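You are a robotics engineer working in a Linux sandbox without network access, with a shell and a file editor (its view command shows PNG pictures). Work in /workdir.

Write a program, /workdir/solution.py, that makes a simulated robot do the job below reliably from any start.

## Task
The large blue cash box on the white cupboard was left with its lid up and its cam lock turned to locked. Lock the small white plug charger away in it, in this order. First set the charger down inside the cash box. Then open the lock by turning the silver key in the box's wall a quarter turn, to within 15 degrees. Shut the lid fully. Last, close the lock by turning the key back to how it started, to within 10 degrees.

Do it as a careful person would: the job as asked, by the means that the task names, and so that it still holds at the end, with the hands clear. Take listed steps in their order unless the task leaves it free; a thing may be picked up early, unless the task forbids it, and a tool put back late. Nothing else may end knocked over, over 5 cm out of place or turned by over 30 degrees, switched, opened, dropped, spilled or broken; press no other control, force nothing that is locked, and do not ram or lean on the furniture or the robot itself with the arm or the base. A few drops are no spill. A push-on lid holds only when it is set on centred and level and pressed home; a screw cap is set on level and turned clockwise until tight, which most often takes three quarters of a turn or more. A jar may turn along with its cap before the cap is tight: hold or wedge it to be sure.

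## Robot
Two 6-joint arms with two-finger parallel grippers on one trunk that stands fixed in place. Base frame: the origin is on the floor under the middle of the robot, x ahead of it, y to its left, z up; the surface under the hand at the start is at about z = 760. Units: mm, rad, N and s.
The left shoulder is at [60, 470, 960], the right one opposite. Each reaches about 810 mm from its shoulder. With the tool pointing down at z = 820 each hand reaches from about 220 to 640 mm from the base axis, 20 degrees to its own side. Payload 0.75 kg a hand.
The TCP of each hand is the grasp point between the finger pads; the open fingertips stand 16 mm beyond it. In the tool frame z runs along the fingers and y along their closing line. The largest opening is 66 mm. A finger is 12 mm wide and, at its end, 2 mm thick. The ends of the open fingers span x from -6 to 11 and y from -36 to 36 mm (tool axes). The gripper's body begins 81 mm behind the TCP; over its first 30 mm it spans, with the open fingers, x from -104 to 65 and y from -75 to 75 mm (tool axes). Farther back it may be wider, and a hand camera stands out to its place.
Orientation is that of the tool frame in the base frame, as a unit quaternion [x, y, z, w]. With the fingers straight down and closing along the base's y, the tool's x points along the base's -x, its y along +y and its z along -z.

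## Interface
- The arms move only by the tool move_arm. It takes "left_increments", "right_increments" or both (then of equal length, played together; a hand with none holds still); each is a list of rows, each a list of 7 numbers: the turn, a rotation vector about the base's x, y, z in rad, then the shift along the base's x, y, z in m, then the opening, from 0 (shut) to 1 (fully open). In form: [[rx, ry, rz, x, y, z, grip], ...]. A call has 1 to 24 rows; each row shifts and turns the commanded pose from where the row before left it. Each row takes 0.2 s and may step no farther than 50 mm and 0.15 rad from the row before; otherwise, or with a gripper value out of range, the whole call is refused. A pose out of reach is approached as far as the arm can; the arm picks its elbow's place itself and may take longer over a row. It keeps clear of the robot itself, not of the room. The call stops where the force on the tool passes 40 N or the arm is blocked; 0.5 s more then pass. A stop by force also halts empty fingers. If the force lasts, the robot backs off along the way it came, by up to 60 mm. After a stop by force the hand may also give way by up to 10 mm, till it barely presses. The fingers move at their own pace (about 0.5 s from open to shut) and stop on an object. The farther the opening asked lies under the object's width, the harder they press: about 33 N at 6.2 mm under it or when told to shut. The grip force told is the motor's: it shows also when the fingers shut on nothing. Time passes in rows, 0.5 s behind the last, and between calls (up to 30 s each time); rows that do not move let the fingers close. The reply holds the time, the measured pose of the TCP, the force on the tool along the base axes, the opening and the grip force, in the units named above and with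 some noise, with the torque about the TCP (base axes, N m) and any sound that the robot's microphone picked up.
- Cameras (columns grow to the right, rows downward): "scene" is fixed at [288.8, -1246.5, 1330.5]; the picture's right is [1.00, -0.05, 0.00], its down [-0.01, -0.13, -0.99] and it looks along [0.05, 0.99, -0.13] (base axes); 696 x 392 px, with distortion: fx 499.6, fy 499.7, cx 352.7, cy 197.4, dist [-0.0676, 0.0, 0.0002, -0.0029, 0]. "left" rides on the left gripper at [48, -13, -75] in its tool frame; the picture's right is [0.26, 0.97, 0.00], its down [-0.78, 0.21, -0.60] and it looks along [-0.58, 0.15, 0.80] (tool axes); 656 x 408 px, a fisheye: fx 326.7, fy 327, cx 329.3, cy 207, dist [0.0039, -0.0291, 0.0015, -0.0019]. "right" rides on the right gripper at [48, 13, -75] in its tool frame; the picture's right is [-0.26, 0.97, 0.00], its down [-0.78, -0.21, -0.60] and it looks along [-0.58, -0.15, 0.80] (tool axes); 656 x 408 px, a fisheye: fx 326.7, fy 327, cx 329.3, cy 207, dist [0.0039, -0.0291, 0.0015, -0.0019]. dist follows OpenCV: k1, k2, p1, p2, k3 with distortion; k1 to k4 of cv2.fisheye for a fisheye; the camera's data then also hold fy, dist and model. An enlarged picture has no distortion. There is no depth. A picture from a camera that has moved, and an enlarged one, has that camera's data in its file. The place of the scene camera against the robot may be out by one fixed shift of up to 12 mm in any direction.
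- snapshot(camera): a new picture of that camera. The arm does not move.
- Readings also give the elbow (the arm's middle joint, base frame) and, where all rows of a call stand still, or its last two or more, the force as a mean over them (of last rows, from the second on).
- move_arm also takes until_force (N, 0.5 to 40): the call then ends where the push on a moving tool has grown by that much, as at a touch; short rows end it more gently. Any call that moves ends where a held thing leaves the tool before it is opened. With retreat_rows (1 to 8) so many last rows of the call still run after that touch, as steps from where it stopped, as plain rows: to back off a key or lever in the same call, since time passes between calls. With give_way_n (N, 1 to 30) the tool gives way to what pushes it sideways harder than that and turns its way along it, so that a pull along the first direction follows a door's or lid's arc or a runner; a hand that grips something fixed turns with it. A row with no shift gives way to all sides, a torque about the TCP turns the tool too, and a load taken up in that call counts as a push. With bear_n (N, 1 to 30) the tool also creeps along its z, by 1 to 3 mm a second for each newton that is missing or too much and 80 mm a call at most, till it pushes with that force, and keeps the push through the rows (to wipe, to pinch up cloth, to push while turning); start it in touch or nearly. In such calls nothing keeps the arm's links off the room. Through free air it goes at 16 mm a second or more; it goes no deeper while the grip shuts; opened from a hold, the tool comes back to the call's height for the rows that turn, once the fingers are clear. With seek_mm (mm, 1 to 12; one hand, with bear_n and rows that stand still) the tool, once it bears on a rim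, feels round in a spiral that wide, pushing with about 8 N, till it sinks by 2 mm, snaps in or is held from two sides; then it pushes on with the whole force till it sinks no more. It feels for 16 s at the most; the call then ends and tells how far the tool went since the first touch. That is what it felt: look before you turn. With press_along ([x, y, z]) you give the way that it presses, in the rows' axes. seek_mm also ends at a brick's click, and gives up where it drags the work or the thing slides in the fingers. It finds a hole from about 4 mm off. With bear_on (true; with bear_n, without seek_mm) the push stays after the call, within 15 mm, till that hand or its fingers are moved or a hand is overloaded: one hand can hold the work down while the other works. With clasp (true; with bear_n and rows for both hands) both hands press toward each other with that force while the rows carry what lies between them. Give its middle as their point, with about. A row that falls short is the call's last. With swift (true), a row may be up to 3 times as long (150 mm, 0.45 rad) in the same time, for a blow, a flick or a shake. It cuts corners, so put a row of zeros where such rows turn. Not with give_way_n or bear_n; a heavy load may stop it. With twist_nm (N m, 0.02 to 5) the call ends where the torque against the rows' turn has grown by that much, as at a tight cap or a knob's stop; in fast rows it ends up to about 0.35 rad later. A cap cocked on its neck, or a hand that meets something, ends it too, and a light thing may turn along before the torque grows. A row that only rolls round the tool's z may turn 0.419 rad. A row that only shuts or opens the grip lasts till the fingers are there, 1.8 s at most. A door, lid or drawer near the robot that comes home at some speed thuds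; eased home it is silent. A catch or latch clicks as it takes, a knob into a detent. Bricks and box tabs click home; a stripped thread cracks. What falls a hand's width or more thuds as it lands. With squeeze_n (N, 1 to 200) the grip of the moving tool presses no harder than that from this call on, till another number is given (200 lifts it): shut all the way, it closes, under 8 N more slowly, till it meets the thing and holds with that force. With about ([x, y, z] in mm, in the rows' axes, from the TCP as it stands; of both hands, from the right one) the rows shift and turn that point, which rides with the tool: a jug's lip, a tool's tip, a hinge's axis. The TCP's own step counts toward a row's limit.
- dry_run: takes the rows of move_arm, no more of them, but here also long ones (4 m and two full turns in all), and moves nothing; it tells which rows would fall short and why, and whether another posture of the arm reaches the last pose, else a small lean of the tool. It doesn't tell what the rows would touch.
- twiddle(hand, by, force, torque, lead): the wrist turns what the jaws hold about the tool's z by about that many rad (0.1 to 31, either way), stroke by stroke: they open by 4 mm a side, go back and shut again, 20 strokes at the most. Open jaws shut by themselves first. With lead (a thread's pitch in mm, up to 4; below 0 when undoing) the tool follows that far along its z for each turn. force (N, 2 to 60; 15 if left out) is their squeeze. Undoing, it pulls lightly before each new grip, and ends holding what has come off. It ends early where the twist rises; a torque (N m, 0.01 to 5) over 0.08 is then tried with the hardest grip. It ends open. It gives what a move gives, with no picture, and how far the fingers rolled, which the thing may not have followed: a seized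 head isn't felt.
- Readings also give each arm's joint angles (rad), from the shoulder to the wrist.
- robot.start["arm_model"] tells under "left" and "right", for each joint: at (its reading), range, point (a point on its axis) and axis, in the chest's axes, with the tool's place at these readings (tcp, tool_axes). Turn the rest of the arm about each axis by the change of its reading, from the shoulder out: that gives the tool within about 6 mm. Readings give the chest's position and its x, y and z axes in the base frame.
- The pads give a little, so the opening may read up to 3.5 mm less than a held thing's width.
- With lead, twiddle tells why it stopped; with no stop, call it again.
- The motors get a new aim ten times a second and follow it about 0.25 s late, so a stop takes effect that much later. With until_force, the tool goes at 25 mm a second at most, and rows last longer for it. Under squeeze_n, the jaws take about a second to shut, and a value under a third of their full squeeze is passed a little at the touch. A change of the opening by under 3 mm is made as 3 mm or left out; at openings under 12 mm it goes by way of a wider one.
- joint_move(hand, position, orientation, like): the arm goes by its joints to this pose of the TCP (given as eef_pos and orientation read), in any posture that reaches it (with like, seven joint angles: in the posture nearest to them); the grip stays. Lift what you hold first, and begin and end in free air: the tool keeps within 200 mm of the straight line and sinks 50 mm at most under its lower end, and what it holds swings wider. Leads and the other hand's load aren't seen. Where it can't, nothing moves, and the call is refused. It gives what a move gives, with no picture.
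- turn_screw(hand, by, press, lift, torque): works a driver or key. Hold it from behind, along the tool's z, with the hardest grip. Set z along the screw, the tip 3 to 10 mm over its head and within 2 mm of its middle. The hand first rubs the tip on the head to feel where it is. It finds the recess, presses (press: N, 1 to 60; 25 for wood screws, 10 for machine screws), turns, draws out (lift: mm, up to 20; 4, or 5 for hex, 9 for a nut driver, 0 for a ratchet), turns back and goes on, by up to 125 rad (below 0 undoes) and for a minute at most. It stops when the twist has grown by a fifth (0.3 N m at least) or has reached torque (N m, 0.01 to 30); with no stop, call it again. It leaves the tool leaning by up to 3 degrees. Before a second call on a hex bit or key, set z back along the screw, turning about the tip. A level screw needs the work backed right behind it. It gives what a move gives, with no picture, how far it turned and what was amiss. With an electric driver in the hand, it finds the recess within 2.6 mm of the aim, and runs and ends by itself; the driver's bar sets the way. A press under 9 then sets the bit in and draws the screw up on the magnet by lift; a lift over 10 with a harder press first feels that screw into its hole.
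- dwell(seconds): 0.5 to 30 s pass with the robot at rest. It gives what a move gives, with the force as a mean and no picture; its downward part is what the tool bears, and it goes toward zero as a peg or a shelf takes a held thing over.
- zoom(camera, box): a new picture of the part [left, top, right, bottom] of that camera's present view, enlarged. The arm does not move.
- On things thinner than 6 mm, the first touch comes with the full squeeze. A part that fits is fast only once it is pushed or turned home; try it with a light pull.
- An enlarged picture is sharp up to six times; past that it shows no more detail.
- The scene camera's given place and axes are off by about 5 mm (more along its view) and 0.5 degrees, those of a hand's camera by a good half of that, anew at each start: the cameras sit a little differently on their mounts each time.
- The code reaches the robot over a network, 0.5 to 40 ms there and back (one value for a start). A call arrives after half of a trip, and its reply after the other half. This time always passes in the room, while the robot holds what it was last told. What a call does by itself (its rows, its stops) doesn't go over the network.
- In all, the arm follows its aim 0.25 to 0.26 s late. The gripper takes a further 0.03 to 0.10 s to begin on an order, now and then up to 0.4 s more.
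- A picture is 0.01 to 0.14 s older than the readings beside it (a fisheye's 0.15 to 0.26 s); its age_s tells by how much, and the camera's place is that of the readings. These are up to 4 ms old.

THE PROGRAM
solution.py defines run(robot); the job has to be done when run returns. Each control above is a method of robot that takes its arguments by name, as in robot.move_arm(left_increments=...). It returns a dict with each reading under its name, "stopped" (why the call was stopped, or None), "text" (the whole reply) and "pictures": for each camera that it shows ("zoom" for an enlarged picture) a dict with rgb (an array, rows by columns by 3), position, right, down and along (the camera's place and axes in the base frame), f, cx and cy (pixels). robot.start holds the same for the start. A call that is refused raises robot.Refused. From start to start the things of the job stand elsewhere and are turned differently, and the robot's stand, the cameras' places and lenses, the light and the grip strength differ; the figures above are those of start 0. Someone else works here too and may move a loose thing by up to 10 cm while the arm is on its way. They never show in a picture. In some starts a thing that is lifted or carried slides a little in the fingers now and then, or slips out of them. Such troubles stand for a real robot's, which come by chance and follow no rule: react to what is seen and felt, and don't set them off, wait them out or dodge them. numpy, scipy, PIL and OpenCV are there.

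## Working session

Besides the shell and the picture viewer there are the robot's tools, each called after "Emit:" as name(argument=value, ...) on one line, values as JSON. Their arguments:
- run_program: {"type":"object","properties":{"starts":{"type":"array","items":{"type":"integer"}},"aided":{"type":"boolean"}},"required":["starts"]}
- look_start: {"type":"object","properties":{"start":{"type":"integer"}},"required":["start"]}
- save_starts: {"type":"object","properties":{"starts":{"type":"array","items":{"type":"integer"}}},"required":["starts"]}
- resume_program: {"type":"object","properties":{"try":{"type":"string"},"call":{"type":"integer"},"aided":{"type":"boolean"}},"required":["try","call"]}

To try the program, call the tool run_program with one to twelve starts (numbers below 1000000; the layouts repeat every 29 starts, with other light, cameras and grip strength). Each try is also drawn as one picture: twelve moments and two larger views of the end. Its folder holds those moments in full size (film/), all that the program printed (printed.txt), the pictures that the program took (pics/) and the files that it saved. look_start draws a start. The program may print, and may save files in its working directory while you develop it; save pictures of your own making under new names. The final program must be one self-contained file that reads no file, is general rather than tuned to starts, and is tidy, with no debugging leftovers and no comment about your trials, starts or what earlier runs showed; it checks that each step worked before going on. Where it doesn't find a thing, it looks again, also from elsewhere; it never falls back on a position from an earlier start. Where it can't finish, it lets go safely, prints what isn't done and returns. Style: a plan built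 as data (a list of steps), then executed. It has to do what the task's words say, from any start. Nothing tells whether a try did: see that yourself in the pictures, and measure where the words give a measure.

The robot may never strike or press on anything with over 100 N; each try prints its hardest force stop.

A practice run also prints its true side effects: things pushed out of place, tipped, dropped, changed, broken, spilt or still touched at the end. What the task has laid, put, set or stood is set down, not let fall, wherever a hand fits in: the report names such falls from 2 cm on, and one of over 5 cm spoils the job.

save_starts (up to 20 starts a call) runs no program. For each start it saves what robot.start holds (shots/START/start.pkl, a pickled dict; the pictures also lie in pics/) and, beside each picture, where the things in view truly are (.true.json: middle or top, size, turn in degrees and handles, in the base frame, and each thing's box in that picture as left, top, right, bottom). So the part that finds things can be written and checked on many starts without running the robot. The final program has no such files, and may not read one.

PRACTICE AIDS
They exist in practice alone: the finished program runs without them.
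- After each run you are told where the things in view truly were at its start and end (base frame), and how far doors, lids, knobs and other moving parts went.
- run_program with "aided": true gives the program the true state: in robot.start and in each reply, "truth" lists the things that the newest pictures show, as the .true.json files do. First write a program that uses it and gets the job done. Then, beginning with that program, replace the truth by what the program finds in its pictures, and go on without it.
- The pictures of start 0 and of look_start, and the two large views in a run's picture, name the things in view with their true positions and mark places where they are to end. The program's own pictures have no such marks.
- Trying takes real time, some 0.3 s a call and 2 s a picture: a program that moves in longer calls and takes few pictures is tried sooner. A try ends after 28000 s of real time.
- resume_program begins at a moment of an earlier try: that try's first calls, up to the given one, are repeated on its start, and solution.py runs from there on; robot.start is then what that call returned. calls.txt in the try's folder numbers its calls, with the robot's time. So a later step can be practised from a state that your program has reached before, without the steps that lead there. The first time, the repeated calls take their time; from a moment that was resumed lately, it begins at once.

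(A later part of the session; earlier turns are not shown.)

```bash
cd /workdir && cat src/33_key.py src/35_charger.py src/40_arm.py src/50_sight.py
```

```text
# ---------------------------------------------------------------- the key in a picture

Key = namedtuple("Key", "angle shift score")


def key_probes():
    """Pairs of points on the key's silver and just beside it, round the bow's outer edge and round the boss."""
    (x, _, _), (_, thickness, width) = KEY_BOW
    radius, height = KEY_BOSS
    sides = [[[x, 0, z], [x, side * (thickness + 0.7), z]]
             for z in np.linspace(1.5 - width, width - 1.5, 12) for side in (-1, 1)]
    ends = [[[x, 0, end * (width - 1.5)], [x, 0, end * (width + 2)]] for end in (-1, 1)]
    boss = [[[-height, 0, radius - 1.5], [-height / 2, 0, radius + 2]] @ turn(0, angle)
            for angle in np.arange(18, 360, 36) * DEG]
    return np.array(sides + ends + boss)


def match_key(view):
    """The key's angle, and its shift along the wall from where the view's eye puts it."""
    silver, probes = np.log(view.rgb + 10) @ [0.5, 0.5, -0.8], key_probes()

    def contrast(values, _):
        points = probes @ transposed(turn(0, values[:, None, 0])) + KEY_SEAT + (values * [0, 1, 1])[:, None, None]
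        levels = sample(silver, view.project(points))
        return np.tanh(2 * (levels[..., 0] - levels[..., 1])).mean(1)

    values, score = best(contrast, [45 * DEG, 0, 0], [60 * DEG, 8, 8], 19, 3)
    return Key(values[0], values * [0, 1, 1], score)


# ---------------------------------------------------------------- the charger in a picture

Charger = namedtuple("Charger", "centre axes score")
RESTS = (np.eye(3), turn(0, np.pi / 2), turn(1, -np.pi / 2))  # flat, on its side, prongs up


def edge_field(view, blur):
    """Edges as complex numbers: the angle is twice that of the edge, the size rises to 1 with its contrast."""
    down, right = np.gradient(np.log(cv2.GaussianBlur(view.rgb.mean(2), (0, 0), 0.7) + 20))
    slope = down - 1j * right
    field = view.clear * slope ** 2 / (np.abs(slope) ** 2 + 0.008 ** 2)
    return cv2.GaussianBlur(field.real, (0, 0), blur) + 1j * cv2.GaussianBlur(field.imag, (0, 0), blur)


def edge_evidence(field, starts, ends, shift, weights):
    """How well lines between pixels (complex), shifted to their left, run along edges: -1 to 1 for each row."""
    along = (ends - starts) / (np.abs(ends - starts) + 1e-9)
    spots = (starts - 1j * shift * along)[..., None] + np.linspace(0.1, 0.9, 5) * (ends - starts)[..., None]
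    rows, columns = (np.clip(np.rint(c).astype(int), 0, n - 1) for c, n in zip((spots.imag, spots.real), field.shape))
    agreement = (field[rows, columns].mean(-1) * along.conj() ** 2).real
    weights = weights * np.abs(ends - starts)
    return (agreement * weights).sum(-1) / (weights.sum(-1) + 1e-9)


def charger_evidence(view, field, centres, axes):
    """How well the outline of the charger's body and prongs lies on edges, for rows of poses."""
    core = corners((-CHARGER_SIZE / 2, CHARGER_SIZE / 2), CHARGER_ROUNDING)
    points = centres[:, None] + np.vstack([core, *PRONGS]) @ transposed(axes)
    pixels = view.project(points) @ [1, 1j]
    starts, ends = pixels[:, BLOCK_EDGES[:, 0]], pixels[:, BLOCK_EDGES[:, 1]]
    side = ((pixels[:, None, :8] - starts[..., None]) * (ends - starts).conj()[..., None]).imag
    outline = (side.min(-1) > -3) * 1 - (side.max(-1) < 3)
    scale = view.focal[0] / np.linalg.norm(centres - view.eye.position, axis=1, keepdims=True)
    shift = np.hstack([outline * CHARGER_ROUNDING, np.tile([PRONG_RADIUS, -PRONG_RADIUS], (len(centres), 2))])
    return edge_evidence(field, np.hstack([starts, pixels[:, [8, 8, 10, 10]]]),
                         np.hstack([ends, pixels[:, [9, 9, 11, 11]]]), scale * shift, shift != 0)


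def match_charger(view, spots, level, rests=RESTS):
    """The best fit of the charger, lying at that level near one of the spots (x, y), or None."""
    pixels = view.project(np.column_stack([spots, np.full(len(spots), level + 12)]))
    colours = sample(cv2.blur(view.rgb, (7, 7)), pixels)
    white = (colours.min(1) > 60) & (colours.min(1) > 0.75 * colours.max(1))
    coarse, fine = edge_field(view, 2.5), edge_field(view, 0.8)
    spots = spots[view.shows(pixels) & white]
    if not len(spots):
        return None
    found = []
    for rest in rests:
        def poses(values):
            height = level + np.abs(rest[2]) @ CHARGER_SIZE / 2
            return np.column_stack([values[:, :2], np.full(len(values), height)]), turn(2, values[:, 2]) @ rest

        index, yaw = grid(np.arange(len(spots)), np.arange(0, 360, 15) * DEG)
        guesses = np.column_stack([spots[index], yaw])
        scores = np.concatenate([charger_evidence(view, coarse, *poses(part))
                                 for part in np.array_split(guesses, 1 + len(guesses) // 5000)])
        for guess in guesses[np.argsort(-scores)[:12]]:
            values, score = best(lambda v, _: charger_evidence(view, fine, *poses(v)), guess, [5, 5, 0.2], 7, 2)
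            centres, axes = poses(values[None])
            found.append(Charger(centres[0], axes[0], score))
    return max(found, key=lambda charger: charger.score)


# ---------------------------------------------------------------- the arms

UPPER_ARM, FOREARM, HAND = np.array([60.0, 0, 300]), 300.0, 199.9
FLANGE = np.array([[0, 0, 1.0], [0, 1, 0], [-1, 0, 0]])  # the tool's axes in those of the last joint
JOINT_LIMITS = np.array([[-3.04, -1.8, 0.28, -3.04, 0.1, -3.04], [3.04, 1.22, 3.09, 3.04, 2.19, 3.04]])
OPEN = 66.0
TIP = 16.4  # how far the fingers reach beyond the TCP
LEFT_CAMERA = Eye(np.array([48.1, -12.7, -74.85]),
                  unit([[0.256, 0.9667, 0], [-0.7755, 0.2055, -0.597], [-0.5772, 0.1527, 0.8022]]).T)
FINGER_OUTLINE = np.array([[12, 11.7, -4.6], [8.6, 0, TIP], [-1.8, 0, TIP], [-9.3, 2, -4.6]])
FINGER_SECTIONS = np.array([  # z; from and to in x; from and to in y, counted from the pad
    [-70, -20, 22, 6, 26], [-50, -27, 29, 4, 26], [-35, -22, 22, 3, 23], [-12, -13, 15, 1, 15],
    [0, -8, 12, 0.5, 9.5], [TIP, -2, 9, 0, 1.5]])

Posture = namedtuple("Posture", "tcp axes elbow wrist")


def finger_spheres():
    """Spheres (x, y, z, radius) that fill one finger, with its pad at y = 0."""
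    spheres, z = [], TIP - 1.5
    while z > -70:
        x0, x1, y0, y1 = (np.interp(z, FINGER_SECTIONS[:, 0], c) for c in FINGER_SECTIONS.T[1:])
        radius = max(1.5, (y1 - y0) / 2)
        spheres += [[x, (y0 + y1) / 2, z, radius] for x in np.linspace(x0 + radius, x1 - radius, 3)]
        z -= 1.5 * radius
    return np.array(spheres)


FINGER = finger_spheres()
GRIPPER_BODY = np.array(
    [[x, y, -93, 12.5] for x in (-9, 10) for y in np.linspace(-63, 63, 7)]
    + [[x, y, z, 1] for x in (-19, 21) for y in (-74, 74) for z in (-82, -105)]
    + [[-5, 0, -118, 29], [0, 0, -150, 30], [0, 0, -185, 32], [-85, 0, -118, 27], [-50, 0, -120, 17],
       [54, -13, -77, 15], [33, -13, -84, 10]])


def fingers(gap):
    one = FINGER + [0, gap / 2, 0, 0]
    return np.vstack([one, one * [1, -1, 1, 1]])


class Stopped(Failure):
    """A move was cut short."""


class Arm:
    """One arm. Joints and poses are the true ones: the readings plus the errors known so far."""

    def __init__(self, robot, name):
        self.robot, self.name = robot, name
        self.side = 1 if name == "left" else -1
        self.signs = np.array([-1, 1, 1, -1, 1, -1]) if name == "left" else np.ones(6)
        self.shoulder = np.array([60.0, 470 * self.side, 960])
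        mirror = np.array([1, self.side, 1])
        self.camera = Eye(LEFT_CAMERA.position * mirror, LEFT_CAMERA.axes * mirror[:, None] * [self.side, 1, 1])
        self.body = GRIPPER_BODY * [*mirror, 1]
        self.load = np.zeros((0, 4))  # spheres of what the hand holds
        self.errors = np.zeros(6)
        self.note(robot.start)
        self.home, self.aim, self.slack, self.opening = self.read, self.read, np.zeros(6), OPEN
        self.camera_score = 0.15
        self.lens = View(robot.start["pictures"][name])  # tells what the camera sees past the open fingers
        self.calibrate_camera(self.lens)
        self.mask(self.lens)

    def note(self, reply):
        self.read = np.array(reply[self.name + "_joint angles"])[[0, 1, 3, 4, 5, 6]] * self.signs
        self.gap = reply[self.name + "_finger_gap"]

    @property
    def joints(self):
        return self.read + self.errors

    def posture(self, joints=None):
        q = np.moveaxis(self.joints if joints is None else np.asarray(joints), -1, 0)
        upper = turn(2, q[0]) @ turn(1, q[1])
        fore = upper @ turn(1, q[2] - np.pi / 2)
        hand = fore @ turn(0, q[3]) @ turn(1, q[4]) @ turn(0, q[5])
        elbow = self.shoulder + upper @ UPPER_ARM
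        wrist = elbow + FOREARM * fore[..., 0]
        return Posture(wrist + HAND * hand[..., 0], hand @ FLANGE, elbow, wrist)

    def solve(self, tcp, axes):
        """Joints for poses of the tool; nan where one is out of reach."""
        x, y, z = np.moveaxis(tcp - HAND * axes[..., 2] - self.shoulder, -1, 0)
        span, upper = np.sqrt(x * x + y * y + z * z), np.linalg.norm(UPPER_ARM)
        crook = np.arctan2(UPPER_ARM[0], UPPER_ARM[2])
        with np.errstate(invalid="ignore"):
            rise = np.arccos((upper ** 2 + span ** 2 - FOREARM ** 2) / (2 * upper * span))
            elbow = np.arccos((span ** 2 - upper ** 2 - FOREARM ** 2) / (2 * upper * FOREARM)) + crook
        waist, shoulder = np.arctan2(y, x), np.arccos(z / span) - rise - crook
        m = transposed(turn(2, waist) @ turn(1, shoulder + elbow - np.pi / 2)) @ axes @ FLANGE.T
        return np.stack([waist, shoulder, elbow, np.arctan2(m[..., 1, 0], -m[..., 2, 0]),
                         np.arccos(np.clip(m[..., 0, 0], -1, 1)), np.arctan2(m[..., 0, 1], m[..., 0, 2])], -1)

    def leeway(self, joints):
        """How far joints are from their limits; negative where they are out of reach."""
        read = joints - self.errors
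        return np.nan_to_num(np.minimum(read - JOINT_LIMITS[0], JOINT_LIMITS[1] - read), nan=-1)

    def eye(self, joints):
        tcp, axes = self.posture(joints)[:2]
        return Eye(tcp + axes @ self.camera.position, axes @ self.camera.axes)

    def mask(self, view):
        """Hides the fingers and what they hold in a view of this hand's camera."""
        hand = np.vstack([fingers(self.gap), self.load])
        view.hide((hand[:, :3] - self.camera.position) @ self.camera.axes, 1.25 * hand[:, 3] + 1.5)

    def spheres(self, joints, gap):
        """Centres (for each row of joints) and radii of spheres that fill the fingers, load, hand and arm."""
        tcp, axes, elbow, wrist = self.posture(np.atleast_2d(joints))
        hand = np.vstack([fingers(gap), self.load, self.body])
        share = np.linspace(0, 1, 8)[:, None]
        centres = np.concatenate([tcp[:, None] + hand[:, :3] @ transposed(axes),
                                  elbow[:, None] + share * (wrist - elbow)[:, None],
                                  elbow[:, None] + 0.4 * share * (self.shoulder - elbow)[:, None]], 1)
        return centres, np.r_[hand[:, 3], np.full(16, 32)]

    def calibrate_camera(self, view):
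        """Finds where the camera sits from the dark outline of the open fingertips, if this view shows it best."""
        share = np.linspace(0.12, 0.88, 7)[:, None, None]
        along = np.diff(FINGER_OUTLINE, axis=0)
        points = (FINGER_OUTLINE[:-1] + share * along).reshape(-1, 3) + Y * OPEN / 2
        ahead = points + 0.1 * np.tile(unit(along), (len(share), 1))
        points, ahead = np.vstack([points, ahead * [1, -1, 1]]), np.vstack([ahead, points * [1, -1, 1]])
        outward = unit(view.project(ahead, self.camera) - view.project(points, self.camera))[:, ::-1] * [-1, 1]
        directions, grey = (points - self.camera.position) @ self.camera.axes, view.rgb.mean(2)

        def contrast(shifts, fineness):
            pixels, reach = view.pixels(directions - shifts[:, None]), max(0.8, 3 * fineness) * outward
            return np.tanh((sample(grey, pixels + reach) - sample(grey, pixels - reach)) / 40).mean(1)

        shift, score = best(contrast, np.zeros(3), [7, 7, 12], 11, 3)
        if score > self.camera_score + 0.05:
            self.camera = Eye(self.camera.position + self.camera.axes @ shift, self.camera.axes)
            self.camera_score = score

    def play(self, joints):
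        """Half of the way by which each joint's aim has to turn back before the joint follows."""
        reach = np.linalg.norm((self.posture(joints).wrist - self.shoulder)[:2])
        return np.array([0.003, 0.008 + 2e-5 * reach, 0.005, 0.003, 0.003, 0.003])

    def follow(self, path, speed=150.0, opening=None, rest=1, **limits):
        """Moves through rows of joints at a speed in mm/s and then stands for some rows."""
        self.opening = self.opening if opening is None else opening
        here, aims = self.joints, [self.aim]
        for there in np.reshape(path, (-1, 6)):
            slack = np.where(np.abs(there - here) > 0.002, np.sign(there - here), self.slack)
            take_up = (slack - self.slack) * self.play(here)
            if np.abs(take_up).max() > 0.012:
                aims.append(aims[-1] + take_up)
                take_up = 0
            line = aims[-1] + np.linspace(0, 1, 21)[:, None] * (there - here + take_up)
            steps = 20 * np.linalg.norm(self.increments(line).reshape(-1, 2, 3), axis=2).max(0)
            count = np.ceil(max(steps[1] * 1000, steps[0] * 300, np.abs(there - here).max() * 250, 1) / (0.2 * speed))
            aims += list(np.linspace(line[0], line[-1], int(count) + 1)[1:])
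            here, self.slack = there, slack
        aims += aims[-1:] * rest
        rows = np.column_stack([self.increments(np.array(aims)), np.full(len(aims) - 1, self.opening / OPEN)])
        for first in range(0, len(rows), 24):
            reply = self.robot.move_arm(**{self.name + "_increments": rows[first:first + 24].tolist()}, **limits)
            self.note(reply)
            if reply["stopped"]:
                self.aim, self.slack = self.read, np.zeros(6)
                raise Stopped(f"the {self.name} arm was stopped ({reply['stopped']})")
        self.aim = aims[-1]

    def increments(self, aims):
        tcp, axes = self.posture(aims)[:2]
        turns = Rotation.from_matrix(axes[1:] @ transposed(axes[:-1])).as_rotvec()
        return np.hstack([turns, np.diff(tcp, axis=0) / 1000])

    def grip(self, opening, **limits):
        self.follow([], opening=opening, rest=3, **limits)


# ---------------------------------------------------------------- what the cameras tell

class Sight:
    """The joint estimate of the box, its lid and the arms' joint errors. Each hand picture refines it."""

    BOX, LID = slice(0, 4), slice(4, 5)
    JOINTS = {"left": slice(5, 11), "right": slice(11, 17)}
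    JOINT_SPREAD = [0.02, 0.012, 0.012, 0.045, 0.03, 0.04]

    def __init__(self, robot, arms):
        self.robot, self.arms = robot, arms
        self.values = np.r_[0, 0, CUPBOARD_HEIGHT, 0, LID_UP, np.zeros(12)]
        self.covariance = np.diag(np.r_[200, 200, 20, 2, 0.04, self.JOINT_SPREAD * 2] ** 2)
        self.random = np.random.default_rng(0)

    @property
    def box(self):
        return Place(self.values[self.BOX])

    @property
    def lid(self):
        return self.values[self.LID][0]

    def doubt(self, part, spread):
        """Allows for a change of a part of the values by about that much."""
        index = np.arange(len(self.values))[part]
        self.covariance[index, index] += np.square(spread)

    def blue_places(self):
        """Rough places of the larger blue patches in the scene camera's picture, the largest first."""
        view = View(self.robot.snapshot(camera="scene")["pictures"]["scene"])
        return [view.on_level(pixel, self.box.origin[2] + 70, view.eye) for pixel in view.blue_patches()]

    def eye(self, arm, values):
        return seen_from(arm.eye(arm.read + values[self.JOINTS[arm.name]]), Place(values[self.BOX]))

    def view(self, arm):
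        """A new picture of an arm's camera, with its eye in the box's frame."""
        view = View(self.robot.snapshot(camera=arm.name)["pictures"][arm.name])
        if arm.gap > OPEN - 1:
            arm.calibrate_camera(view)
        arm.mask(view)
        view.eye = self.eye(arm, self.values)
        self.doubt(self.JOINTS[arm.name], 0.003)
        return view

    def match(self, arm, view, guesses):
        """Fits the box in a view from each guess of the values and adopts the best fit, if it is good."""
        fits = []
        for guess in guesses:
            fit = fit_box(view, lambda v: (self.eye(arm, v), v[self.LID][0]), self.values, self.covariance, guess)
            change = fit.values - self.values
            if fit.support > 100 and fit.agreement > 0.8 and change @ np.linalg.solve(self.covariance, change) < 40:
                fits.append(fit)
                if fit.agreement > 0.97:
                    break
        if fits:
            self.values, self.covariance = max(fits, key=lambda f: f.agreement)[:2]
            for each in self.arms:
                each.errors = self.values[self.JOINTS[each.name]]
            view.eye = self.eye(arm, self.values)
        view.matched = bool(fits)
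        return view

    def look(self, arm):
        """Takes a picture and refines the estimate if the box is seen where it can be."""
        view = self.view(arm)
        others = self.random.multivariate_normal(self.values, self.covariance, 6)
        return self.match(arm, view, [self.values, *others])

    def search(self, arm):
        """Takes a picture and looks for the box, turned any way, about its largest blue patch."""
        view, guesses, eye, height = self.view(arm), [], arm.eye(arm.joints), self.box.origin[2]
        for pixel in view.blue_patches()[:1]:
            self.values[:2] = view.on_level(pixel, height + 70, eye)[:2]
            for yaw in np.arange(-180, 180, 15) * DEG:
                def overlap(spots, _):
                    eyes = (seen_from(eye, Place([*spot, height, yaw])) for spot in spots)
                    return np.array([box_agreement(view, each, self.lid, 6) for each in eyes])

                spot, score = best(overlap, self.values[:2], [100, 100], 5, 3)
                guesses.append((score, *spot, height, yaw))
        return self.match(arm, view, [np.r_[g[1:], self.values[4:]] for g in sorted(guesses, reverse=True)[:8]])
```

```bash
cd /workdir && cat src/60_room.py src/70_strokes.py
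```

```text
# ---------------------------------------------------------------- keeping clear

BOX_HOLLOW = ([-87, -122, -1000], [87, 122, 1000])
LOCK = ([-123, -13, 37], [-70, 13, 68])  # all that the key and its cam can fill
KEEPER = ([-184, -12, -22], [-158, 12, 0])  # under the shut lid, from the hinge
SIDE_LIMIT = 640.0  # the arms stay this near the robot's middle, as the room beyond is not looked at

# Tool poses in the box's frame to be passed in turn; with a leading axis, many to choose from.
class Poses(namedtuple("Poses", "tcp axes")):
    def at(self, index):
        return Poses(self.tcp[index], self.axes[index])


Stroke = namedtuple("Stroke", "cost index arm poses")


class Room:
    """Knows what stands in the way, chooses among strokes and finds routes."""

    def __init__(self, sight):
        self.sight = sight
        self.charger = None  # where it was last seen lying
        self.random = np.random.default_rng(0)

    def joints(self, arm, poses):
        box = self.sight.box
        return arm.solve(box.world(poses.tcp), box.axes @ poses.axes)

    def pose(self, arm):
        box, (tcp, axes) = self.sight.box, arm.posture()[:2]
        return Poses(box.local(tcp), box.axes.T @ axes)

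    def clearance(self, arm, joints, gap, touching=None, lid=None):
        """The least distance of the arm from all things, for rows of joints.

        touching names the things that the fingers are meant to come near, and by how much.
        """
        centres, radii = arm.spheres(joints, gap)
        points = self.sight.box.local(centres)
        on_lid = (points - HINGE) @ turn(1, self.sight.lid if lid is None else lid)
        distances = {
            "top": points[..., 2],
            "box": np.maximum(block_distance(points, BOX_BODY), -block_distance(points, BOX_HOLLOW)),
            "lock": block_distance(points, LOCK),
            "lid": block_distance(on_lid, LID_PLATE),
            "keeper": block_distance(on_lid, KEEPER),
            "side": SIDE_LIMIT - np.abs(centres[..., 1])}
        if self.charger is not None:
            distances["charger"] = block_distance((points - self.charger.centre) @ self.charger.axes, CHARGER_BULK)
        for name, allowance in (touching or {}).items():
            if name in distances:
                distances[name][:, :2 * len(FINGER) + len(arm.load)] += allowance
        from_shoulder = np.linalg.norm(centres[:, :-16] - arm.shoulder, axis=-1).min(1) - 130
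        return np.minimum((np.min(list(distances.values()), 0) - radii).min(1), from_shoulder)

    def choose(self, arm, poses, costs, gap, touching=None, lid=None, least=6.0, roomy=30.0):
        """The best of many strokes by their cost, ease and clearance, or None if none can be made."""
        joints = self.joints(arm, poses)
        leeway = arm.leeway(joints).min(1)
        smooth = (np.abs(np.diff(joints, axis=1)) < 0.7).all((1, 2))
        costs = (costs + 2 * np.exp(-leeway / 0.12).sum(1)
                 + 0.03 * np.abs(joints[:, 0] - arm.joints).sum(1))
        order = np.flatnonzero(smooth & (leeway > 0.04).all(1))
        order, chosen = order[np.argsort(costs[order])], None
        for first in range(0, len(order), 100):
            some = order[first:first + 100]
            if chosen and costs[some[0]] > chosen.cost:
                break
            lids = None if lid is None else np.broadcast_to(lid, joints.shape[:2])[some].ravel()
            room = self.clearance(arm, joints[some].reshape(-1, 6), gap, touching, lids).reshape(len(some), -1).min(1)
            totals = np.where(room > least, costs[some] + 2 * np.maximum(1 - room / roomy, 0) ** 2, np.inf)
            if totals.min() < (chosen.cost if chosen else np.inf):
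                i = some[totals.argmin()]
                chosen = Stroke(totals.min(), i, arm, poses.at(i))
        return chosen

    def route(self, arm, goal, gap):
        """Rows of joints that lead clear of everything to the goal, by the shortest way found."""
        here = arm.joints
        ends = self.clearance(arm, [here, goal], gap)

        def free(way, margin):
            joints = np.vstack([np.linspace(a, b, 4 + int(np.abs(b - a).max() / 0.05)) for a, b in zip(way, way[1:])])
            tcp = arm.posture(joints).tcp
            near_ends = np.min(ends - 3 + 0.2 * np.linalg.norm(tcp[:, None] - tcp[[0, -1]], axis=2), 1)
            return (self.clearance(arm, joints, gap) > np.minimum(near_ends, margin)).all()

        for margin, (count, spread) in itertools.product((32, 20), ((0, 0), (1, 0.15), (2, 0.2), (2, 0.4))):
            tries = 400 if count else 1
            shares = np.sort(self.random.random((tries, count, 1)), axis=1)
            stray = self.random.normal([0, -1, -0.5, 0, 0, 0], [1, 1, 1, 2, 1, 2], (tries, count, 6))
            ways = [np.vstack([here, vias, goal]) for vias in here + shares * (goal - here) + spread * stray
                    if (arm.leeway(vias) > 0.05).all() and (self.clearance(arm, vias, gap) > margin).all()]
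            for way in sorted(ways, key=length)[:100]:
                if free(way, margin):
                    return way[1:]
        raise Failure(f"no clear way was found for the {arm.name} arm")


def length(way):
    return np.linalg.norm(np.diff(way, axis=0) * [1, 1, 1, 0.4, 0.4, 0.2], axis=1).sum()


# ---------------------------------------------------------------- the strokes to choose from

FINGERTIP = np.array([3.4, 0, TIP])
HOLD = np.array([3.0, 0, 10])  # where the charger's middle is held, in the tool's frame
PINCH = np.array([0.0, 0, TIP - 5.5])  # the middle of the fingers' overlap with the key's bow
BOW_GRIP = KEY_SEAT - 27.5 * X
KEY_GAP, LID_GAP, CHARGER_GAP = 26.0, 50.0, 56.0
FINGER_SLOPE = 29 * DEG  # of a finger's back against its pad
PULL = 25.0  # how far the box may be drawn to bring its key into reach
LID_OVERLAP, RIM_CLEARANCE = 17.0, 6.0


def placed(axes, point, at):
    """Tool poses with these axes that put a point of the tool's frame at a place."""
    return Poses(at - (axes @ np.asarray(point, float)[..., None])[..., 0], axes)


def approached(poses, way, distances):
    """Strokes that come to single poses from distances along a way."""
    tcp = poses.tcp[:, None] + np.array(distances)[:, None] * np.broadcast_to(way, poses.tcp.shape)[:, None]
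    return Poses(tcp, np.repeat(poses.axes[:, None], len(distances), 1))


def viewpoints(arm, target, distance, dips, random):
    """Poses from which the hand's camera sees a target from above, a little over its fingertips."""
    count = 6000
    sight = heading(random.uniform(-np.pi, np.pi, count), random.uniform(*dips, count))
    camera = tool_axes(sight, random.normal(size=(count, 3))) @ turn(0, -17 * DEG)
    return placed(camera @ arm.camera.axes.T, arm.camera.position, target - distance * sight)


def share_seen(arm, poses, points):
    """The share of points that the hand's camera would see from each pose."""
    eyes = poses.tcp + poses.axes @ arm.camera.position
    return arm.lens.shows(arm.lens.pixels((points - eyes[:, None]) @ poses.axes @ arm.camera.axes)).mean(1)


def grasps(centre, axes):
    """Strokes that straddle the lying charger across its narrower side, and their costs."""
    across = axes[:, 1 if abs(axes[2, 1]) < 0.5 else 2]
    lean, tilt, flip = grid(np.arange(-64, 65, 4) * DEG, np.arange(-20, 21, 5) * DEG, [1, -1])
    tool = tool_axes(-Z, flip[:, None] * across) @ turn(1, lean)
    tool = Rotation.from_rotvec(tilt[:, None] * np.cross(across, Z)).as_matrix() @ tool
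    at = centre + np.maximum(30 * np.abs(np.sin(tilt)) - 6, 0)[:, None] * Z
    return approached(placed(tool, HOLD, at), -tool[..., 2], [75, 50, 25, 0]), (lean / 0.7) ** 2 + (tilt / 0.25) ** 2


def settings(held, centres, yaws, rise):
    """Strokes that lower the charger to centres; held is the tool's orientation over it at yaw zero."""
    return approached(placed(turn(2, yaws) @ held, HOLD, centres), Z, np.linspace(rise, 0, 6))


def key_turns(start, end):
    """Strokes that come up to the key's bow, turn it between two angles and leave it, and their costs.

    The tool points down a little, so that the gripper clears the cupboard when the bow lies level.
    """
    swing, dip, flip = grid(np.arange(-40, 41, 2) * DEG, np.arange(16, 35) * DEG, [1, -1])
    normals = turn(0, np.linspace(start, end, 7)) @ Y
    along = heading(swing, dip)
    tool = tool_axes(along[:, None], flip[:, None, None] * normals)
    tcp = placed(tool, PINCH, BOW_GRIP).tcp
    order, back = [0, 0, *range(7), 6, 6], np.array([50, 25, *[0] * 7, 25, 50])
    skew = np.abs(np.arcsin(along @ normals.T)).max(1)
    return Poses(tcp[:, order] - back[:, None] * along[:, None], tool[:, order]), (skew / 0.3) ** 2 + (swing / 0.5) ** 2


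def box_pulls():
    """Strokes that come down over the wall beside the lock, draw the box by it and leave it, and their costs."""
    lean, y, flip = grid(np.arange(-64, 65, 4) * DEG, [-50, 50], [1, -1])
    tool = tool_axes(-Z, flip[:, None] * X) @ turn(1, lean)
    tcp = placed(tool, PINCH, [-88.5, 0, 58] + y[:, None] * Y).tcp
    steps = np.array([60 * Z, 0 * Z, -PULL * X, 60 * Z - PULL * X])
    return Poses(tcp[:, None] + steps, np.repeat(tool[:, None], len(steps), 1)), lean ** 2


def lid_pushes(lid, random):
    """Strokes that tip the lid back with the shut fingers, their costs and the lid's angle at each pose."""
    count = 6000
    spots = random.uniform([-165, -100, -1], [-125, 100, -1], (count, 3))
    swing, dip = random.uniform([-1.2, 0], [1.2, 1.1], (count, 2)).T
    tool = tool_axes(heading(swing, dip), random.normal(size=(count, 3)))
    angles = np.array([lid - 22 * DEG, lid - 5 * DEG, (lid + LID_BACK) / 2, LID_BACK, lid - 22 * DEG])
    tips = HINGE + (turn(1, angles) @ spots[:, None, :, None])[..., 0]
    poses = placed(np.repeat(tool[:, None], len(angles), 1), FINGERTIP, tips)
    return poses, swing ** 2 + dip ** 2, np.maximum.accumulate(np.maximum(angles, lid))


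LID_GRIPS = ([([-186, y, -1], 0) for y in (-105, -80, -55, 55, 80, 105)]
             + [([x, side * 126.4, -1], -side * np.pi / 2) for x in (-160, -135, -110, -85) for side in (1, -1)])


def lid_closings(lid, random):
    """Strokes that fork the lid's edge, lower it along its arc and slip out from under it.

    Also gives their costs and the lid's angle at each pose. Against the lid, the fingers swing
    and dip as it comes down, so that the gripper ends above the cupboard and the finger above the rim.
    """
    count, share = 20000, np.linspace(0, 1, 10)
    grip = random.integers(len(LID_GRIPS), size=count)
    edge, inward = (np.array(column)[grip, None] for column in zip(*LID_GRIPS))
    first = random.uniform([-0.9, -0.8], [0.9, 0.6], (count, 1, 2))
    last = random.uniform([-0.8, 0.3], [0.8, 0.6], (count, 1, 2))
    swings, dips = np.moveaxis(first + (last - first) * share[:, None] ** random.uniform(1, 2.5, (count, 1, 1)), -1, 0)
    flip = random.choice([1, -1], (count, 1, 1))
    tool = tool_axes(heading(inward + swings, dips), flip * Z)
    depth = LID_OVERLAP - np.minimum(LID_GAP * np.sin(dips) * np.cos(swings), 0)
    below = (LID_OVERLAP + 8 * np.abs(np.sin(swings))) / np.cos(swings) * np.maximum(np.tan(dips), 0)
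    below[:, 0] += 12
    tip = edge + depth[..., None] * heading(inward, 0) - below[..., None] * Z
    height = RIM_CLEARANCE + below[:, -1:] + 35 * np.maximum(FINGER_SLOPE - dips[:, -1:], 0)
    angles = lid + share * (height / -tip[:, -1:, 0] - lid)
    tcp = HINGE + (turn(1, angles) @ placed(tool, FINGERTIP - flip * LID_GAP / 2 * Y, tip).tcp[..., None])[..., 0]
    tool = turn(1, angles) @ tool
    entry = tcp[:, :1] - np.array([60, 30])[:, None] * tool[:, :1, :, 2]
    leave = tcp[:, -1:] - np.array([25, 50])[:, None] * heading(inward + swings[:, -1:], 0)
    order = [0, 0, *range(len(share)), -1, -1]
    costs = 1.5 * (swings[:, [0, -1]] ** 2).sum(1) + 2 * dips[:, 0] ** 2 + 10 * angles[:, -1]
    return Poses(np.concatenate([entry, tcp, leave], 1), tool[:, order]), costs, angles[:, order]
```

```bash
cd /workdir && cat src/80_job.py dev/hook.py dev/x1.py dev/t_ch2.py dev/t_ch3.py dev/common.py
```

```text
# ---------------------------------------------------------------- the job

LOOKOUTS = [("left", [480, -20]), ("right", [480, -140]), ("right", [560, 0]), ("left", [430, 100]),
            ("right", [580, -220])]
SPOTS = np.column_stack(grid(np.arange(330, 720, 5.0), np.arange(-330, 450, 5.0)))  # that a hand can reach
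BOX_MARKS = np.vstack([corners(BOX_BODY), np.mean(corners(BOX_BODY)[BLOCK_EDGES], 1)])
BOX_FLOOR = 3.0
CHARGER_SPHERES = np.array([[x, y, 0, r] for x, side, r in ((-11, 6, 13), (11, 6, 13), (33, 9.5, 7))
                            for y in (-side, side)])
SURE = 0.55


def around(centre, reach):
    spots = np.column_stack(grid(*[np.arange(-reach, reach + 1, 5.0)] * 2))
    return centre[:2] + spots[np.linalg.norm(spots, axis=1) <= reach]


def cheapest(strokes, what):
    strokes = [stroke for stroke in strokes if stroke]
    if not strokes:
        raise Failure(f"no hand can {what}")
    return min(strokes, key=lambda stroke: stroke.cost)


class Job:
    def __init__(self, robot):
        self.arms = {name: Arm(robot, name) for name in ("left", "right")}
        self.sight = Sight(robot, list(self.arms.values()))
        self.room = Room(self.sight)
        self.random = np.random.default_rng(0)

    # moving and looking

    def slide(self, arm, poses, speed=60.0, **options):
        joints = self.room.joints(arm, poses)
        if (arm.leeway(joints) < -0.04).any():
            raise Failure(f"the {arm.name} arm cannot reach that far")
        arm.follow(joints, speed, **options)

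    def park(self, arm):
        if np.abs(arm.read - arm.home).max() > 0.1:
            arm.follow(self.room.route(arm, arm.home + arm.errors, arm.gap))

    def travel(self, arm, pose, opening=None):
        for other in self.arms.values():
            if other is not arm:
                self.park(other)
        goal, gap = self.room.joints(arm, pose), max(arm.gap, opening or 0)
        try:
            way = self.room.route(arm, goal, gap)
        except Failure:
            self.park(arm)
            way = self.room.route(arm, goal, arm.gap)
        arm.follow(way, opening=opening)

    def align(self, arm, pose, tolerance):
        """Looks at the box and corrects the hand's place until it is at the pose."""
        for _ in range(6):
            view = self.sight.look(arm)
            miss = np.linalg.norm(self.room.pose(arm).tcp - pose.tcp)
            if miss < tolerance and view.matched:
                return view
            self.slide(arm, pose)
        if miss > 2 * tolerance or not view.matched:
            raise Failure(f"the {arm.name} hand could not be lined up with the box")
        return view

    def face(self, arm, target, distance, wanted, dips=(45 * DEG, 85 * DEG), least=50.0):
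        """Brings a hand's camera to where it sees most of the wanted points and of the box."""
        poses = viewpoints(arm, target, distance, dips, self.random)
        costs = 4 * (1 - share_seen(arm, poses, wanted)) + 3 * (1 - share_seen(arm, poses, BOX_MARKS))
        stroke = self.room.choose(arm, poses.at(np.s_[:, None]), costs, OPEN, least=least, roomy=least)
        self.travel(arm, cheapest([stroke], "be brought to look there").poses.at(0), OPEN)

    # the box

    def find_box(self):
        for place in self.sight.blue_places():
            arm = self.arms["left" if place[1] > 0 else "right"]
            self.sight.values[:2] = place[:2]
            tcp, axes = arm.posture(arm.home)[:2]
            arm.follow(arm.solve(tcp + 60 * Z, axes))
            self.face(arm, 70 * Z, 420, BOX_MARKS, least=120)
            if self.sight.search(arm).matched:
                return
        raise Failure("the cash box was not found")

    # the charger

    def on_top(self, spots):
        """Spots of the base frame as points on the cupboard in the box's frame."""
        return self.sight.box.local(np.column_stack([spots, np.full(len(spots), self.sight.box.origin[2])]))

    def find_charger(self):
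        self.room.charger = None
        for name, spot in LOOKOUTS:
            arm, target = self.arms[name], self.on_top([spot])[0]
            self.face(arm, target, 300, np.pad(around(target, 130)[::40], [(0, 0), (0, 1)]))
            view = self.sight.look(arm)
            spots = self.on_top(SPOTS)
            spots = spots[(block_distance(spots, BOX_BODY) > 10) & (np.linalg.norm(spots - target, axis=1) < 200)]
            found = match_charger(view, spots[:, :2], 0, RESTS[:1])
            if view.matched and found and found.score > SURE:
                self.room.charger = found
                return
        raise Failure("the charger was not found")

    # the key and the lid

    def turn_key(self, start, end, squeeze=15):
        poses, costs = key_turns(start, end + np.sign(end - start) * 12 * DEG)
        _, _, arm, poses = cheapest([self.room.choose(arm, poses, costs, KEY_GAP, {"lock": 100, "box": 10}, least=7, roomy=14)
                                     for arm in self.arms.values()], "turn the key")
        self.travel(arm, poses.at(0), KEY_GAP)
        self.align(arm, poses.at(0), 4)
        self.slide(arm, poses.at(1))
        key = match_key(self.align(arm, poses.at(1), 3))
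        print("  key", arm.name, key.shift[1:], round(key.angle / DEG), "swing", np.arctan2(*poses.axes[0, 1::-1, 2]) // DEG)
        poses = poses._replace(tcp=poses.tcp + key.shift)
        self.slide(arm, poses.at(2), 30)
        arm.grip(0, squeeze_n=squeeze)
        self.slide(arm, poses.at(np.s_[3:-2]), 120)
        arm.grip(KEY_GAP)
        self.slide(arm, poses.at(np.s_[-2:]))
        self.sight.doubt(Sight.BOX, [3, 3, 0, 0.02])
        self.sight.doubt(Sight.LID, 0.01)
        return match_key(self.sight.look(arm))

    def tip_lid_back(self):
        poses, costs, angles = lid_pushes(self.sight.lid, self.random)
        _, _, arm, poses = cheapest([self.room.choose(arm, poses, costs + 3 * (1 - share_seen(arm, poses.at(np.s_[:, 0]), BOX_MARKS)), 0, {"lid": 14}, angles, least=10, roomy=14)
                                     for arm in self.arms.values()], "tip the lid back")
        self.travel(arm, poses.at(0), 0)
        self.align(arm, poses.at(0), 5)
        self.slide(arm, poses.at(1))
        self.slide(arm, poses.at(np.s_[2:4]), 30)
        self.slide(arm, poses.at(4), 100)
        self.sight.values[Sight.LID] = LID_BACK
        self.sight.doubt(Sight.LID, 0.07)
        return self.sight.look(arm)

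    def shut_lid(self):
        poses, costs, angles = lid_closings(self.sight.lid, self.random)
        _, index, arm, poses = cheapest([self.room.choose(arm, poses, costs + 2 * (1 - share_seen(arm, poses.at(np.s_[:, 0]), BOX_MARKS)), LID_GAP, {"lid": 100, "box": 100}, angles, least=10, roomy=25)
                                     for arm in self.arms.values()], "shut the lid")
        self.travel(arm, poses.at(0), LID_GAP)
        self.align(arm, poses.at(0), 4)
        self.slide(arm, poses.at(np.s_[1:3]))
        self.slide(arm, poses.at(np.s_[3:-4]))
        self.sight.values[Sight.LID] = angles[index, -5]
        self.sight.doubt(Sight.LID, 0.05)
        self.sight.look(arm)
        self.slide(arm, poses.at(np.s_[-4:-2]), 40)
        self.slide(arm, poses.at(np.s_[-2:]), 25)
        self.sight.values[Sight.LID] = 0
        self.sight.doubt(Sight.LID, 0.03)
        self.sight.doubt(Sight.BOX, [3, 3, 0, 0.02])
        return self.sight.look(arm)


# ================================================================ development harness
import pickle, time, traceback
class Tap:
    def __init__(s,robot):
        s.r=robot; s.start=robot.start; s.Refused=robot.Refused; s.T={}; s.log=[]; s.n=0; s.last=robot.start; s.eat(robot.start)
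    def eat(s,rep):
        for t in rep.get('truth') or []: s.T[t['name']]=t
    def move_arm(s,**k):
        rep=s.r.move_arm(**k); s.n+=1; s.last=rep; s.eat(rep)
        if rep['stopped']: print('  STOP call',s.n,rep['stopped'])
        if 'ound' in rep['text'] or 'icro' in rep['text']: print('  call',s.n,[l for l in rep['text'].split('\n') if 'ound' in l or 'icro' in l])
        return rep
    def snapshot(s,camera):
        rep=s.r.snapshot(camera=camera); s.n+=1; s.eat(rep); s.pic=rep['pictures'][camera]; return rep
    def __getattr__(s,k): return getattr(s.r,k)
    def box(s):
        if 'cash box lid' not in s.T or 'cash box key' not in s.T: return None
        l=np.array(s.T['cash box lid']['pivot']); d=l-s.T['cash box key']['pivot']; yaw=np.arctan2(d[1],d[0])
        return Place([*(l-turn(2,yaw)@HINGE),yaw])
    def state(s):
        b=s.box()
        if b is None: return ''
        return f"[true box {b.origin[:2].round()} {b.yaw/DEG:.1f} lid {s.T['cash box lid']['now']} key {s.T['cash box key']['now']}]"
def tapped(robot,verbose=True):
    np.set_printoptions(linewidth=200,suppress=True,precision=1)
    tap=Tap(robot); old=Sight.match
    def match(self,arm,view,guesses):
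        prior=(self.values.copy(),self.covariance.copy()); before=self.box.local(arm.posture().tcp); v=old(self,arm,view,guesses); after=self.box.local(arm.posture().tcp); tb=tap.box()
        tap.log.append(dict(prior=prior,n=tap.n,tag=getattr(tap,'tag',''),hand=arm.name,pic=tap.pic,eye=tuple(v.eye),clear=np.packbits(v.clear),matched=v.matched,T=dict(tap.T),tb=None if tb is None else tb.values,values=self.values.copy(),cov=self.covariance.copy(),read=arm.read,gap=arm.gap,camera=tuple(arm.camera)))
        if verbose: print(f"  look {tap.n} {arm.name[0]} {'ok' if v.matched else 'NO'} tcp {after} jump {np.linalg.norm(after-before):.1f} lid {self.lid/DEG:.1f}",tap.state())
        return v
    Sight.match=match
    return tap
def save(tap): pickle.dump(tap.log,open('log.pkl','wb'))
def run(robot):
    tap=tapped(robot,False); job=Job(tap); tap.snapshot('scene')
    try:
        tap.tag='box'; job.find_box()
        tap.tag='tip'; job.tip_lid_back()
        tap.tag='survey'
        for name, spot in LOOKOUTS[:3]:
            arm, target = job.arms[name], job.on_top([spot])[0]
            job.face(arm, target, 300, np.pad(around(target, 130)[::40], [(0, 0), (0, 1)])); job.sight.look(arm)
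        c=tap.T['plug charger']; tb=tap.box(); ax=turn(2,c['yaw']*DEG-tb.yaw); job.room.charger=Charger(tb.local(np.array(c['centre'])),ax,1)
        og=Arm.grip
        def grip(self,o,**k):
            og(self,o,**k); tap.snapshot(self.name); print('  grip',o,self.gap,tap.last[self.name+'_finger_force'],job.room.pose(self).tcp,tap.state())
        Arm.grip=grip
        tap.tag='key1'; k=job.turn_key(0,90*DEG); print('KEY',round(k.angle/DEG,1),round(k.score,2),tap.state())
        tap.tag='lid'; v=job.shut_lid(); print('LID',v.matched,round(job.sight.lid/DEG,1),tap.state())
        tap.tag='key2'; k=job.turn_key(k.angle,0); print('KEY',round(k.angle/DEG,1),round(k.score,2),tap.state())
        for a in job.arms.values(): job.park(a)
    except Failure as e: print('FAIL',e)
    save(tap); print('unmatched',[(e['n'],e['tag']) for e in tap.log if not e['matched']])
exec(open('/workdir/dev/show.py').read().split("if __name__")[0])
def truth_ch(e):
    c=e['T'].get('plug charger'); tb=Place(e['tb']); ax=turn(2,c['yaw']*DEG-tb.yaw)
    return Charger(tb.local(np.array(c['centre'],float))*[1,1,0]+[0,0,12]-8.5*ax[:,0],ax,1)
def draw_ch(v,c,im,col):
    b=corners((-CHARGER_SIZE/2,CHARGER_SIZE/2))@c.axes.T+c.centre
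    for a,bb in [*b[BLOCK_EDGES],*(PRONGS@c.axes.T+c.centre)]:
        cv2.line(im,*[tuple(np.int32(np.clip(p,-2000,2000)*16).tolist()) for p in v.project(np.array([a,bb]))],col,1,cv2.LINE_AA,4)
    return im
def views(pat='01[5-9]_*',tags=('box','survey')):
    for f in sorted(glob.glob(f'/workdir/runs/{pat}/log.pkl')):
        for e in pickle.load(open(f,'rb')):
            if e['tag'] in tags and e['tb'] is not None and 'plug charger' in e['T']: yield f[14:-8],e
if __name__=='__main__':
    ims=[]
    for name,e in views(tags=('survey',)):
        v=logview(e); c=truth_ch(e); p=v.project(c.centre)
        if not v.shows(p[None])[0]: continue
        im=np.uint8(e['pic']['rgb']); 
        im=cv2.resize(cv2.getRectSubPix(im,(110,110),tuple(map(float,p))),None,fx=1.45,fy=1.45,interpolation=cv2.INTER_CUBIC); cv2.putText(im,f"{name[9:]} {e['n']}",(5,15),0,.45,(255,0,0),1); ims.append(im)
    print(len(ims)); sheet(ims,cols=8,scale=1)
exec(open('/workdir/dev/t_ch2.py').read().split("if __name__")[0])
def field_of(view,blur,eps=0.01,band=0):
    g=np.log(cv2.GaussianBlur(view.rgb.mean(2),(0,0),0.6)+20)
    if band: g=g-cv2.GaussianBlur(g,(0,0),band)
    down,right=np.gradient(g); s=right+1j*down
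    f=view.clear*s/np.sqrt(np.abs(s)**2+eps**2)
    f2=f*f
    B=lambda f: cv2.GaussianBlur(f.real,(0,0),blur)+1j*cv2.GaussianBlur(f.imag,(0,0),blur)
    return np.complex64(B(f)),np.complex64(B(f2))
def evidence(view,F,centres,axes,mix=0.5,wp=1.,size=CHARGER_SIZE,rr=CHARGER_ROUNDING,prongs=PRONGS,pr=PRONG_RADIUS):
    core=corners((-size/2,size/2),rr)
    px=view.project(centres[:,None]+np.vstack([core,*prongs])@transposed(axes))@[1,1j]
    a,b=px[:,BLOCK_EDGES[:,0]],px[:,BLOCK_EDGES[:,1]]
    side=((px[:,None,:8]-a[...,None])*(b-a).conj()[...,None]).imag
    out=(side.min(-1)>-3)*1-(side.max(-1)<3)
    scale=view.focal[0]/np.linalg.norm(centres-view.eye.position,axis=1,keepdims=True)
    n=len(centres); shift=np.hstack([out*rr,np.tile([pr,-pr],(n,2))]); pol=np.hstack([out,np.tile([-1,1],(n,2))])
    a,b=np.hstack([a,px[:,[8,8,10,10]]]),np.hstack([b,px[:,[9,9,11,11]]])
    left=1j*(b-a)/(np.abs(b-a)+1e-9)
    sp=(a-scale*shift*left)[...,None]+np.linspace(.1,.9,5)*(b-a)[...,None]
    r,c=(np.clip(np.rint(q).astype(int),0,m-1) for q,m in zip((sp.imag,sp.real),F[0].shape))
    e=mix*(F[0][r,c].mean(-1)*left.conj()).real*pol+(1-mix)*(F[1][r,c].mean(-1)*left.conj()**2).real
    w=np.abs(pol)*np.abs(b-a)*np.r_[np.ones(12),np.full(4,wp)]
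    return (e*w).sum(1)/w.sum(1)
def poses(v): return np.column_stack([v[:,:2],np.full(len(v),12)]),turn(2,v[:,2])
def detect(view,spots,fk={},ek={},keep=25):
    px=view.project(np.column_stack([spots,np.full(len(spots),12)])); col=sample(cv2.blur(view.rgb,(7,7)),px)
    spots=spots[view.shows(px)&(col.min(1)>50)&(col.min(1)>.72*col.max(1))]
    C,Fi=field_of(view,2.2,**fk),field_of(view,.6,**fk)
    i,yaw=grid(np.arange(len(spots)),np.arange(0,360,15)*DEG); G=np.column_stack([spots[i],yaw])
    S=np.concatenate([evidence(view,C,*poses(p),**ek) for p in np.array_split(G,1+len(G)//5000)]); out=[]
    for g in G[np.argsort(-S)[:keep]]: out.append(best(lambda v,_: evidence(view,Fi,*poses(v),**ek),g,[5,5,.2],7,2))
    return out,Fi
def dataset():
    D=[];seen=set()
    for name,e in views():
        if (name[4:],e['n']//3) in seen or not e['matched']: continue
        seen.add((name[4:],e['n']//3)); v=logview(e); c=truth_ch(e); box=Place(e['values'][:4])
        sp=box.local(np.column_stack([SPOTS,np.full(len(SPOTS),box.origin[2])])); sp=sp[(block_distance(sp,BOX_BODY)>10)&(np.linalg.norm(sp-v.eye.position,axis=1)<480)][:,:2]
        pts=corners(CHARGER_BULK)@c.axes.T+c.centre; vis=v.shows(v.project(pts)).all() and not box_cover(unit((pts-v.eye.position)@v.eye.axes),v.eye,e['values'][4]).any()
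        D.append((name,e['n'],v,c,sp,vis))
    return D
def ev(D,fk={},ek={},verbose=False):
    T=[];Fa=[];found=0;t=time.time()
    for name,n,v,c,sp,vis in D:
        out,Fi=detect(v,sp,fk,ek); yaw=np.arctan2(c.axes[1,0],c.axes[0,0])
        false=max([s for x,s in out if np.linalg.norm(x[:2]-c.centre[:2])>25],default=0); Fa.append(false)
        if vis:
            x,s=max(out,key=lambda o:o[1]); d=np.linalg.norm(x[:2]-c.centre[:2]); dy=((x[2]-yaw+np.pi)%(2*np.pi)-np.pi)/DEG
            xt,st=best(lambda q,_: evidence(v,Fi,*poses(q),**ek),[*c.centre[:2],yaw],[10,10,.2],11,2)
            T.append([st,np.linalg.norm(xt[:2]-c.centre[:2]),d<12 and abs(dy)<15,abs(xt[2]-yaw)/DEG])
            if verbose and (not T[-1][2] or st<.45): print('  ',name,n,f"d {d:.0f} dy {dy:.0f} s {s:.2f} true {st:.2f} dist {np.linalg.norm(c.centre-v.eye.position):.0f}")
    T=np.array(T); print(fk,ek,'true',np.percentile(T[:,0],[0,10,50]),'false',np.percentile(Fa,[50,90,100]),'err',np.percentile(T[:,1],[50,90]),np.percentile(T[:,3],[50,90]),'found',T[:,2].sum(),len(T),round(time.time()-t))
if __name__=='__main__':
    D=dataset(); print(len(D))
    for fk,ek in eval(sys.argv[1]): ev(D,fk,ek,len(sys.argv)>2)
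import pickle,glob,time,json,sys,os
for f in sorted(glob.glob('/workdir/src/*.py')): exec(compile(open(f).read(),f,'exec'))
sys.path.insert(0,'/workdir/dev')
from sheet import sheet
def draw_box(view,eye,lid,im=None):
    im=np.uint8(255*(view.rgb/255)**.7).copy() if im is None else im
    t=np.linspace(0,1,30)[:,None]
    for b in box_blocks(lid):
        for i,j in BLOCK_EDGES:
            p=view.project(b[i]+t*(b[j]-b[i]),eye); cv2.polylines(im,[np.int32(np.clip(p,-2000,2000)*16)],False,(255,255,0),1,cv2.LINE_AA,4)
    return im
np.set_printoptions(linewidth=200,suppress=True,precision=2)
class Fake:
    def __init__(s,start): s.start=start; s.pics=dict(start['pictures'])
    def snapshot(s,camera): return dict(pictures=s.pics)
def load_start(s): return pickle.load(open(f'/workdir/shots/{s}/start.pkl','rb'))
def true_things(s):
    T={}
    for c in('left','right','scene'):
        for t in json.load(open(f'/workdir/shots/{s}/pics/000_{c}.true.json'))['things']: T[t['name']]=t
    return T
def true_box(T):
    l=T['cash box lid']; ax=np.array(l['axis']); yaw=np.arctan2(-ax[0],ax[1])
    if 'cash box key' in T: d=np.array(l['pivot'])-T['cash box key']['pivot']; yaw=(yaw+np.arctan2(d[1],d[0]))/2
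    return Place([*(np.array(l['pivot'])-turn(2,yaw)@HINGE),yaw])
```

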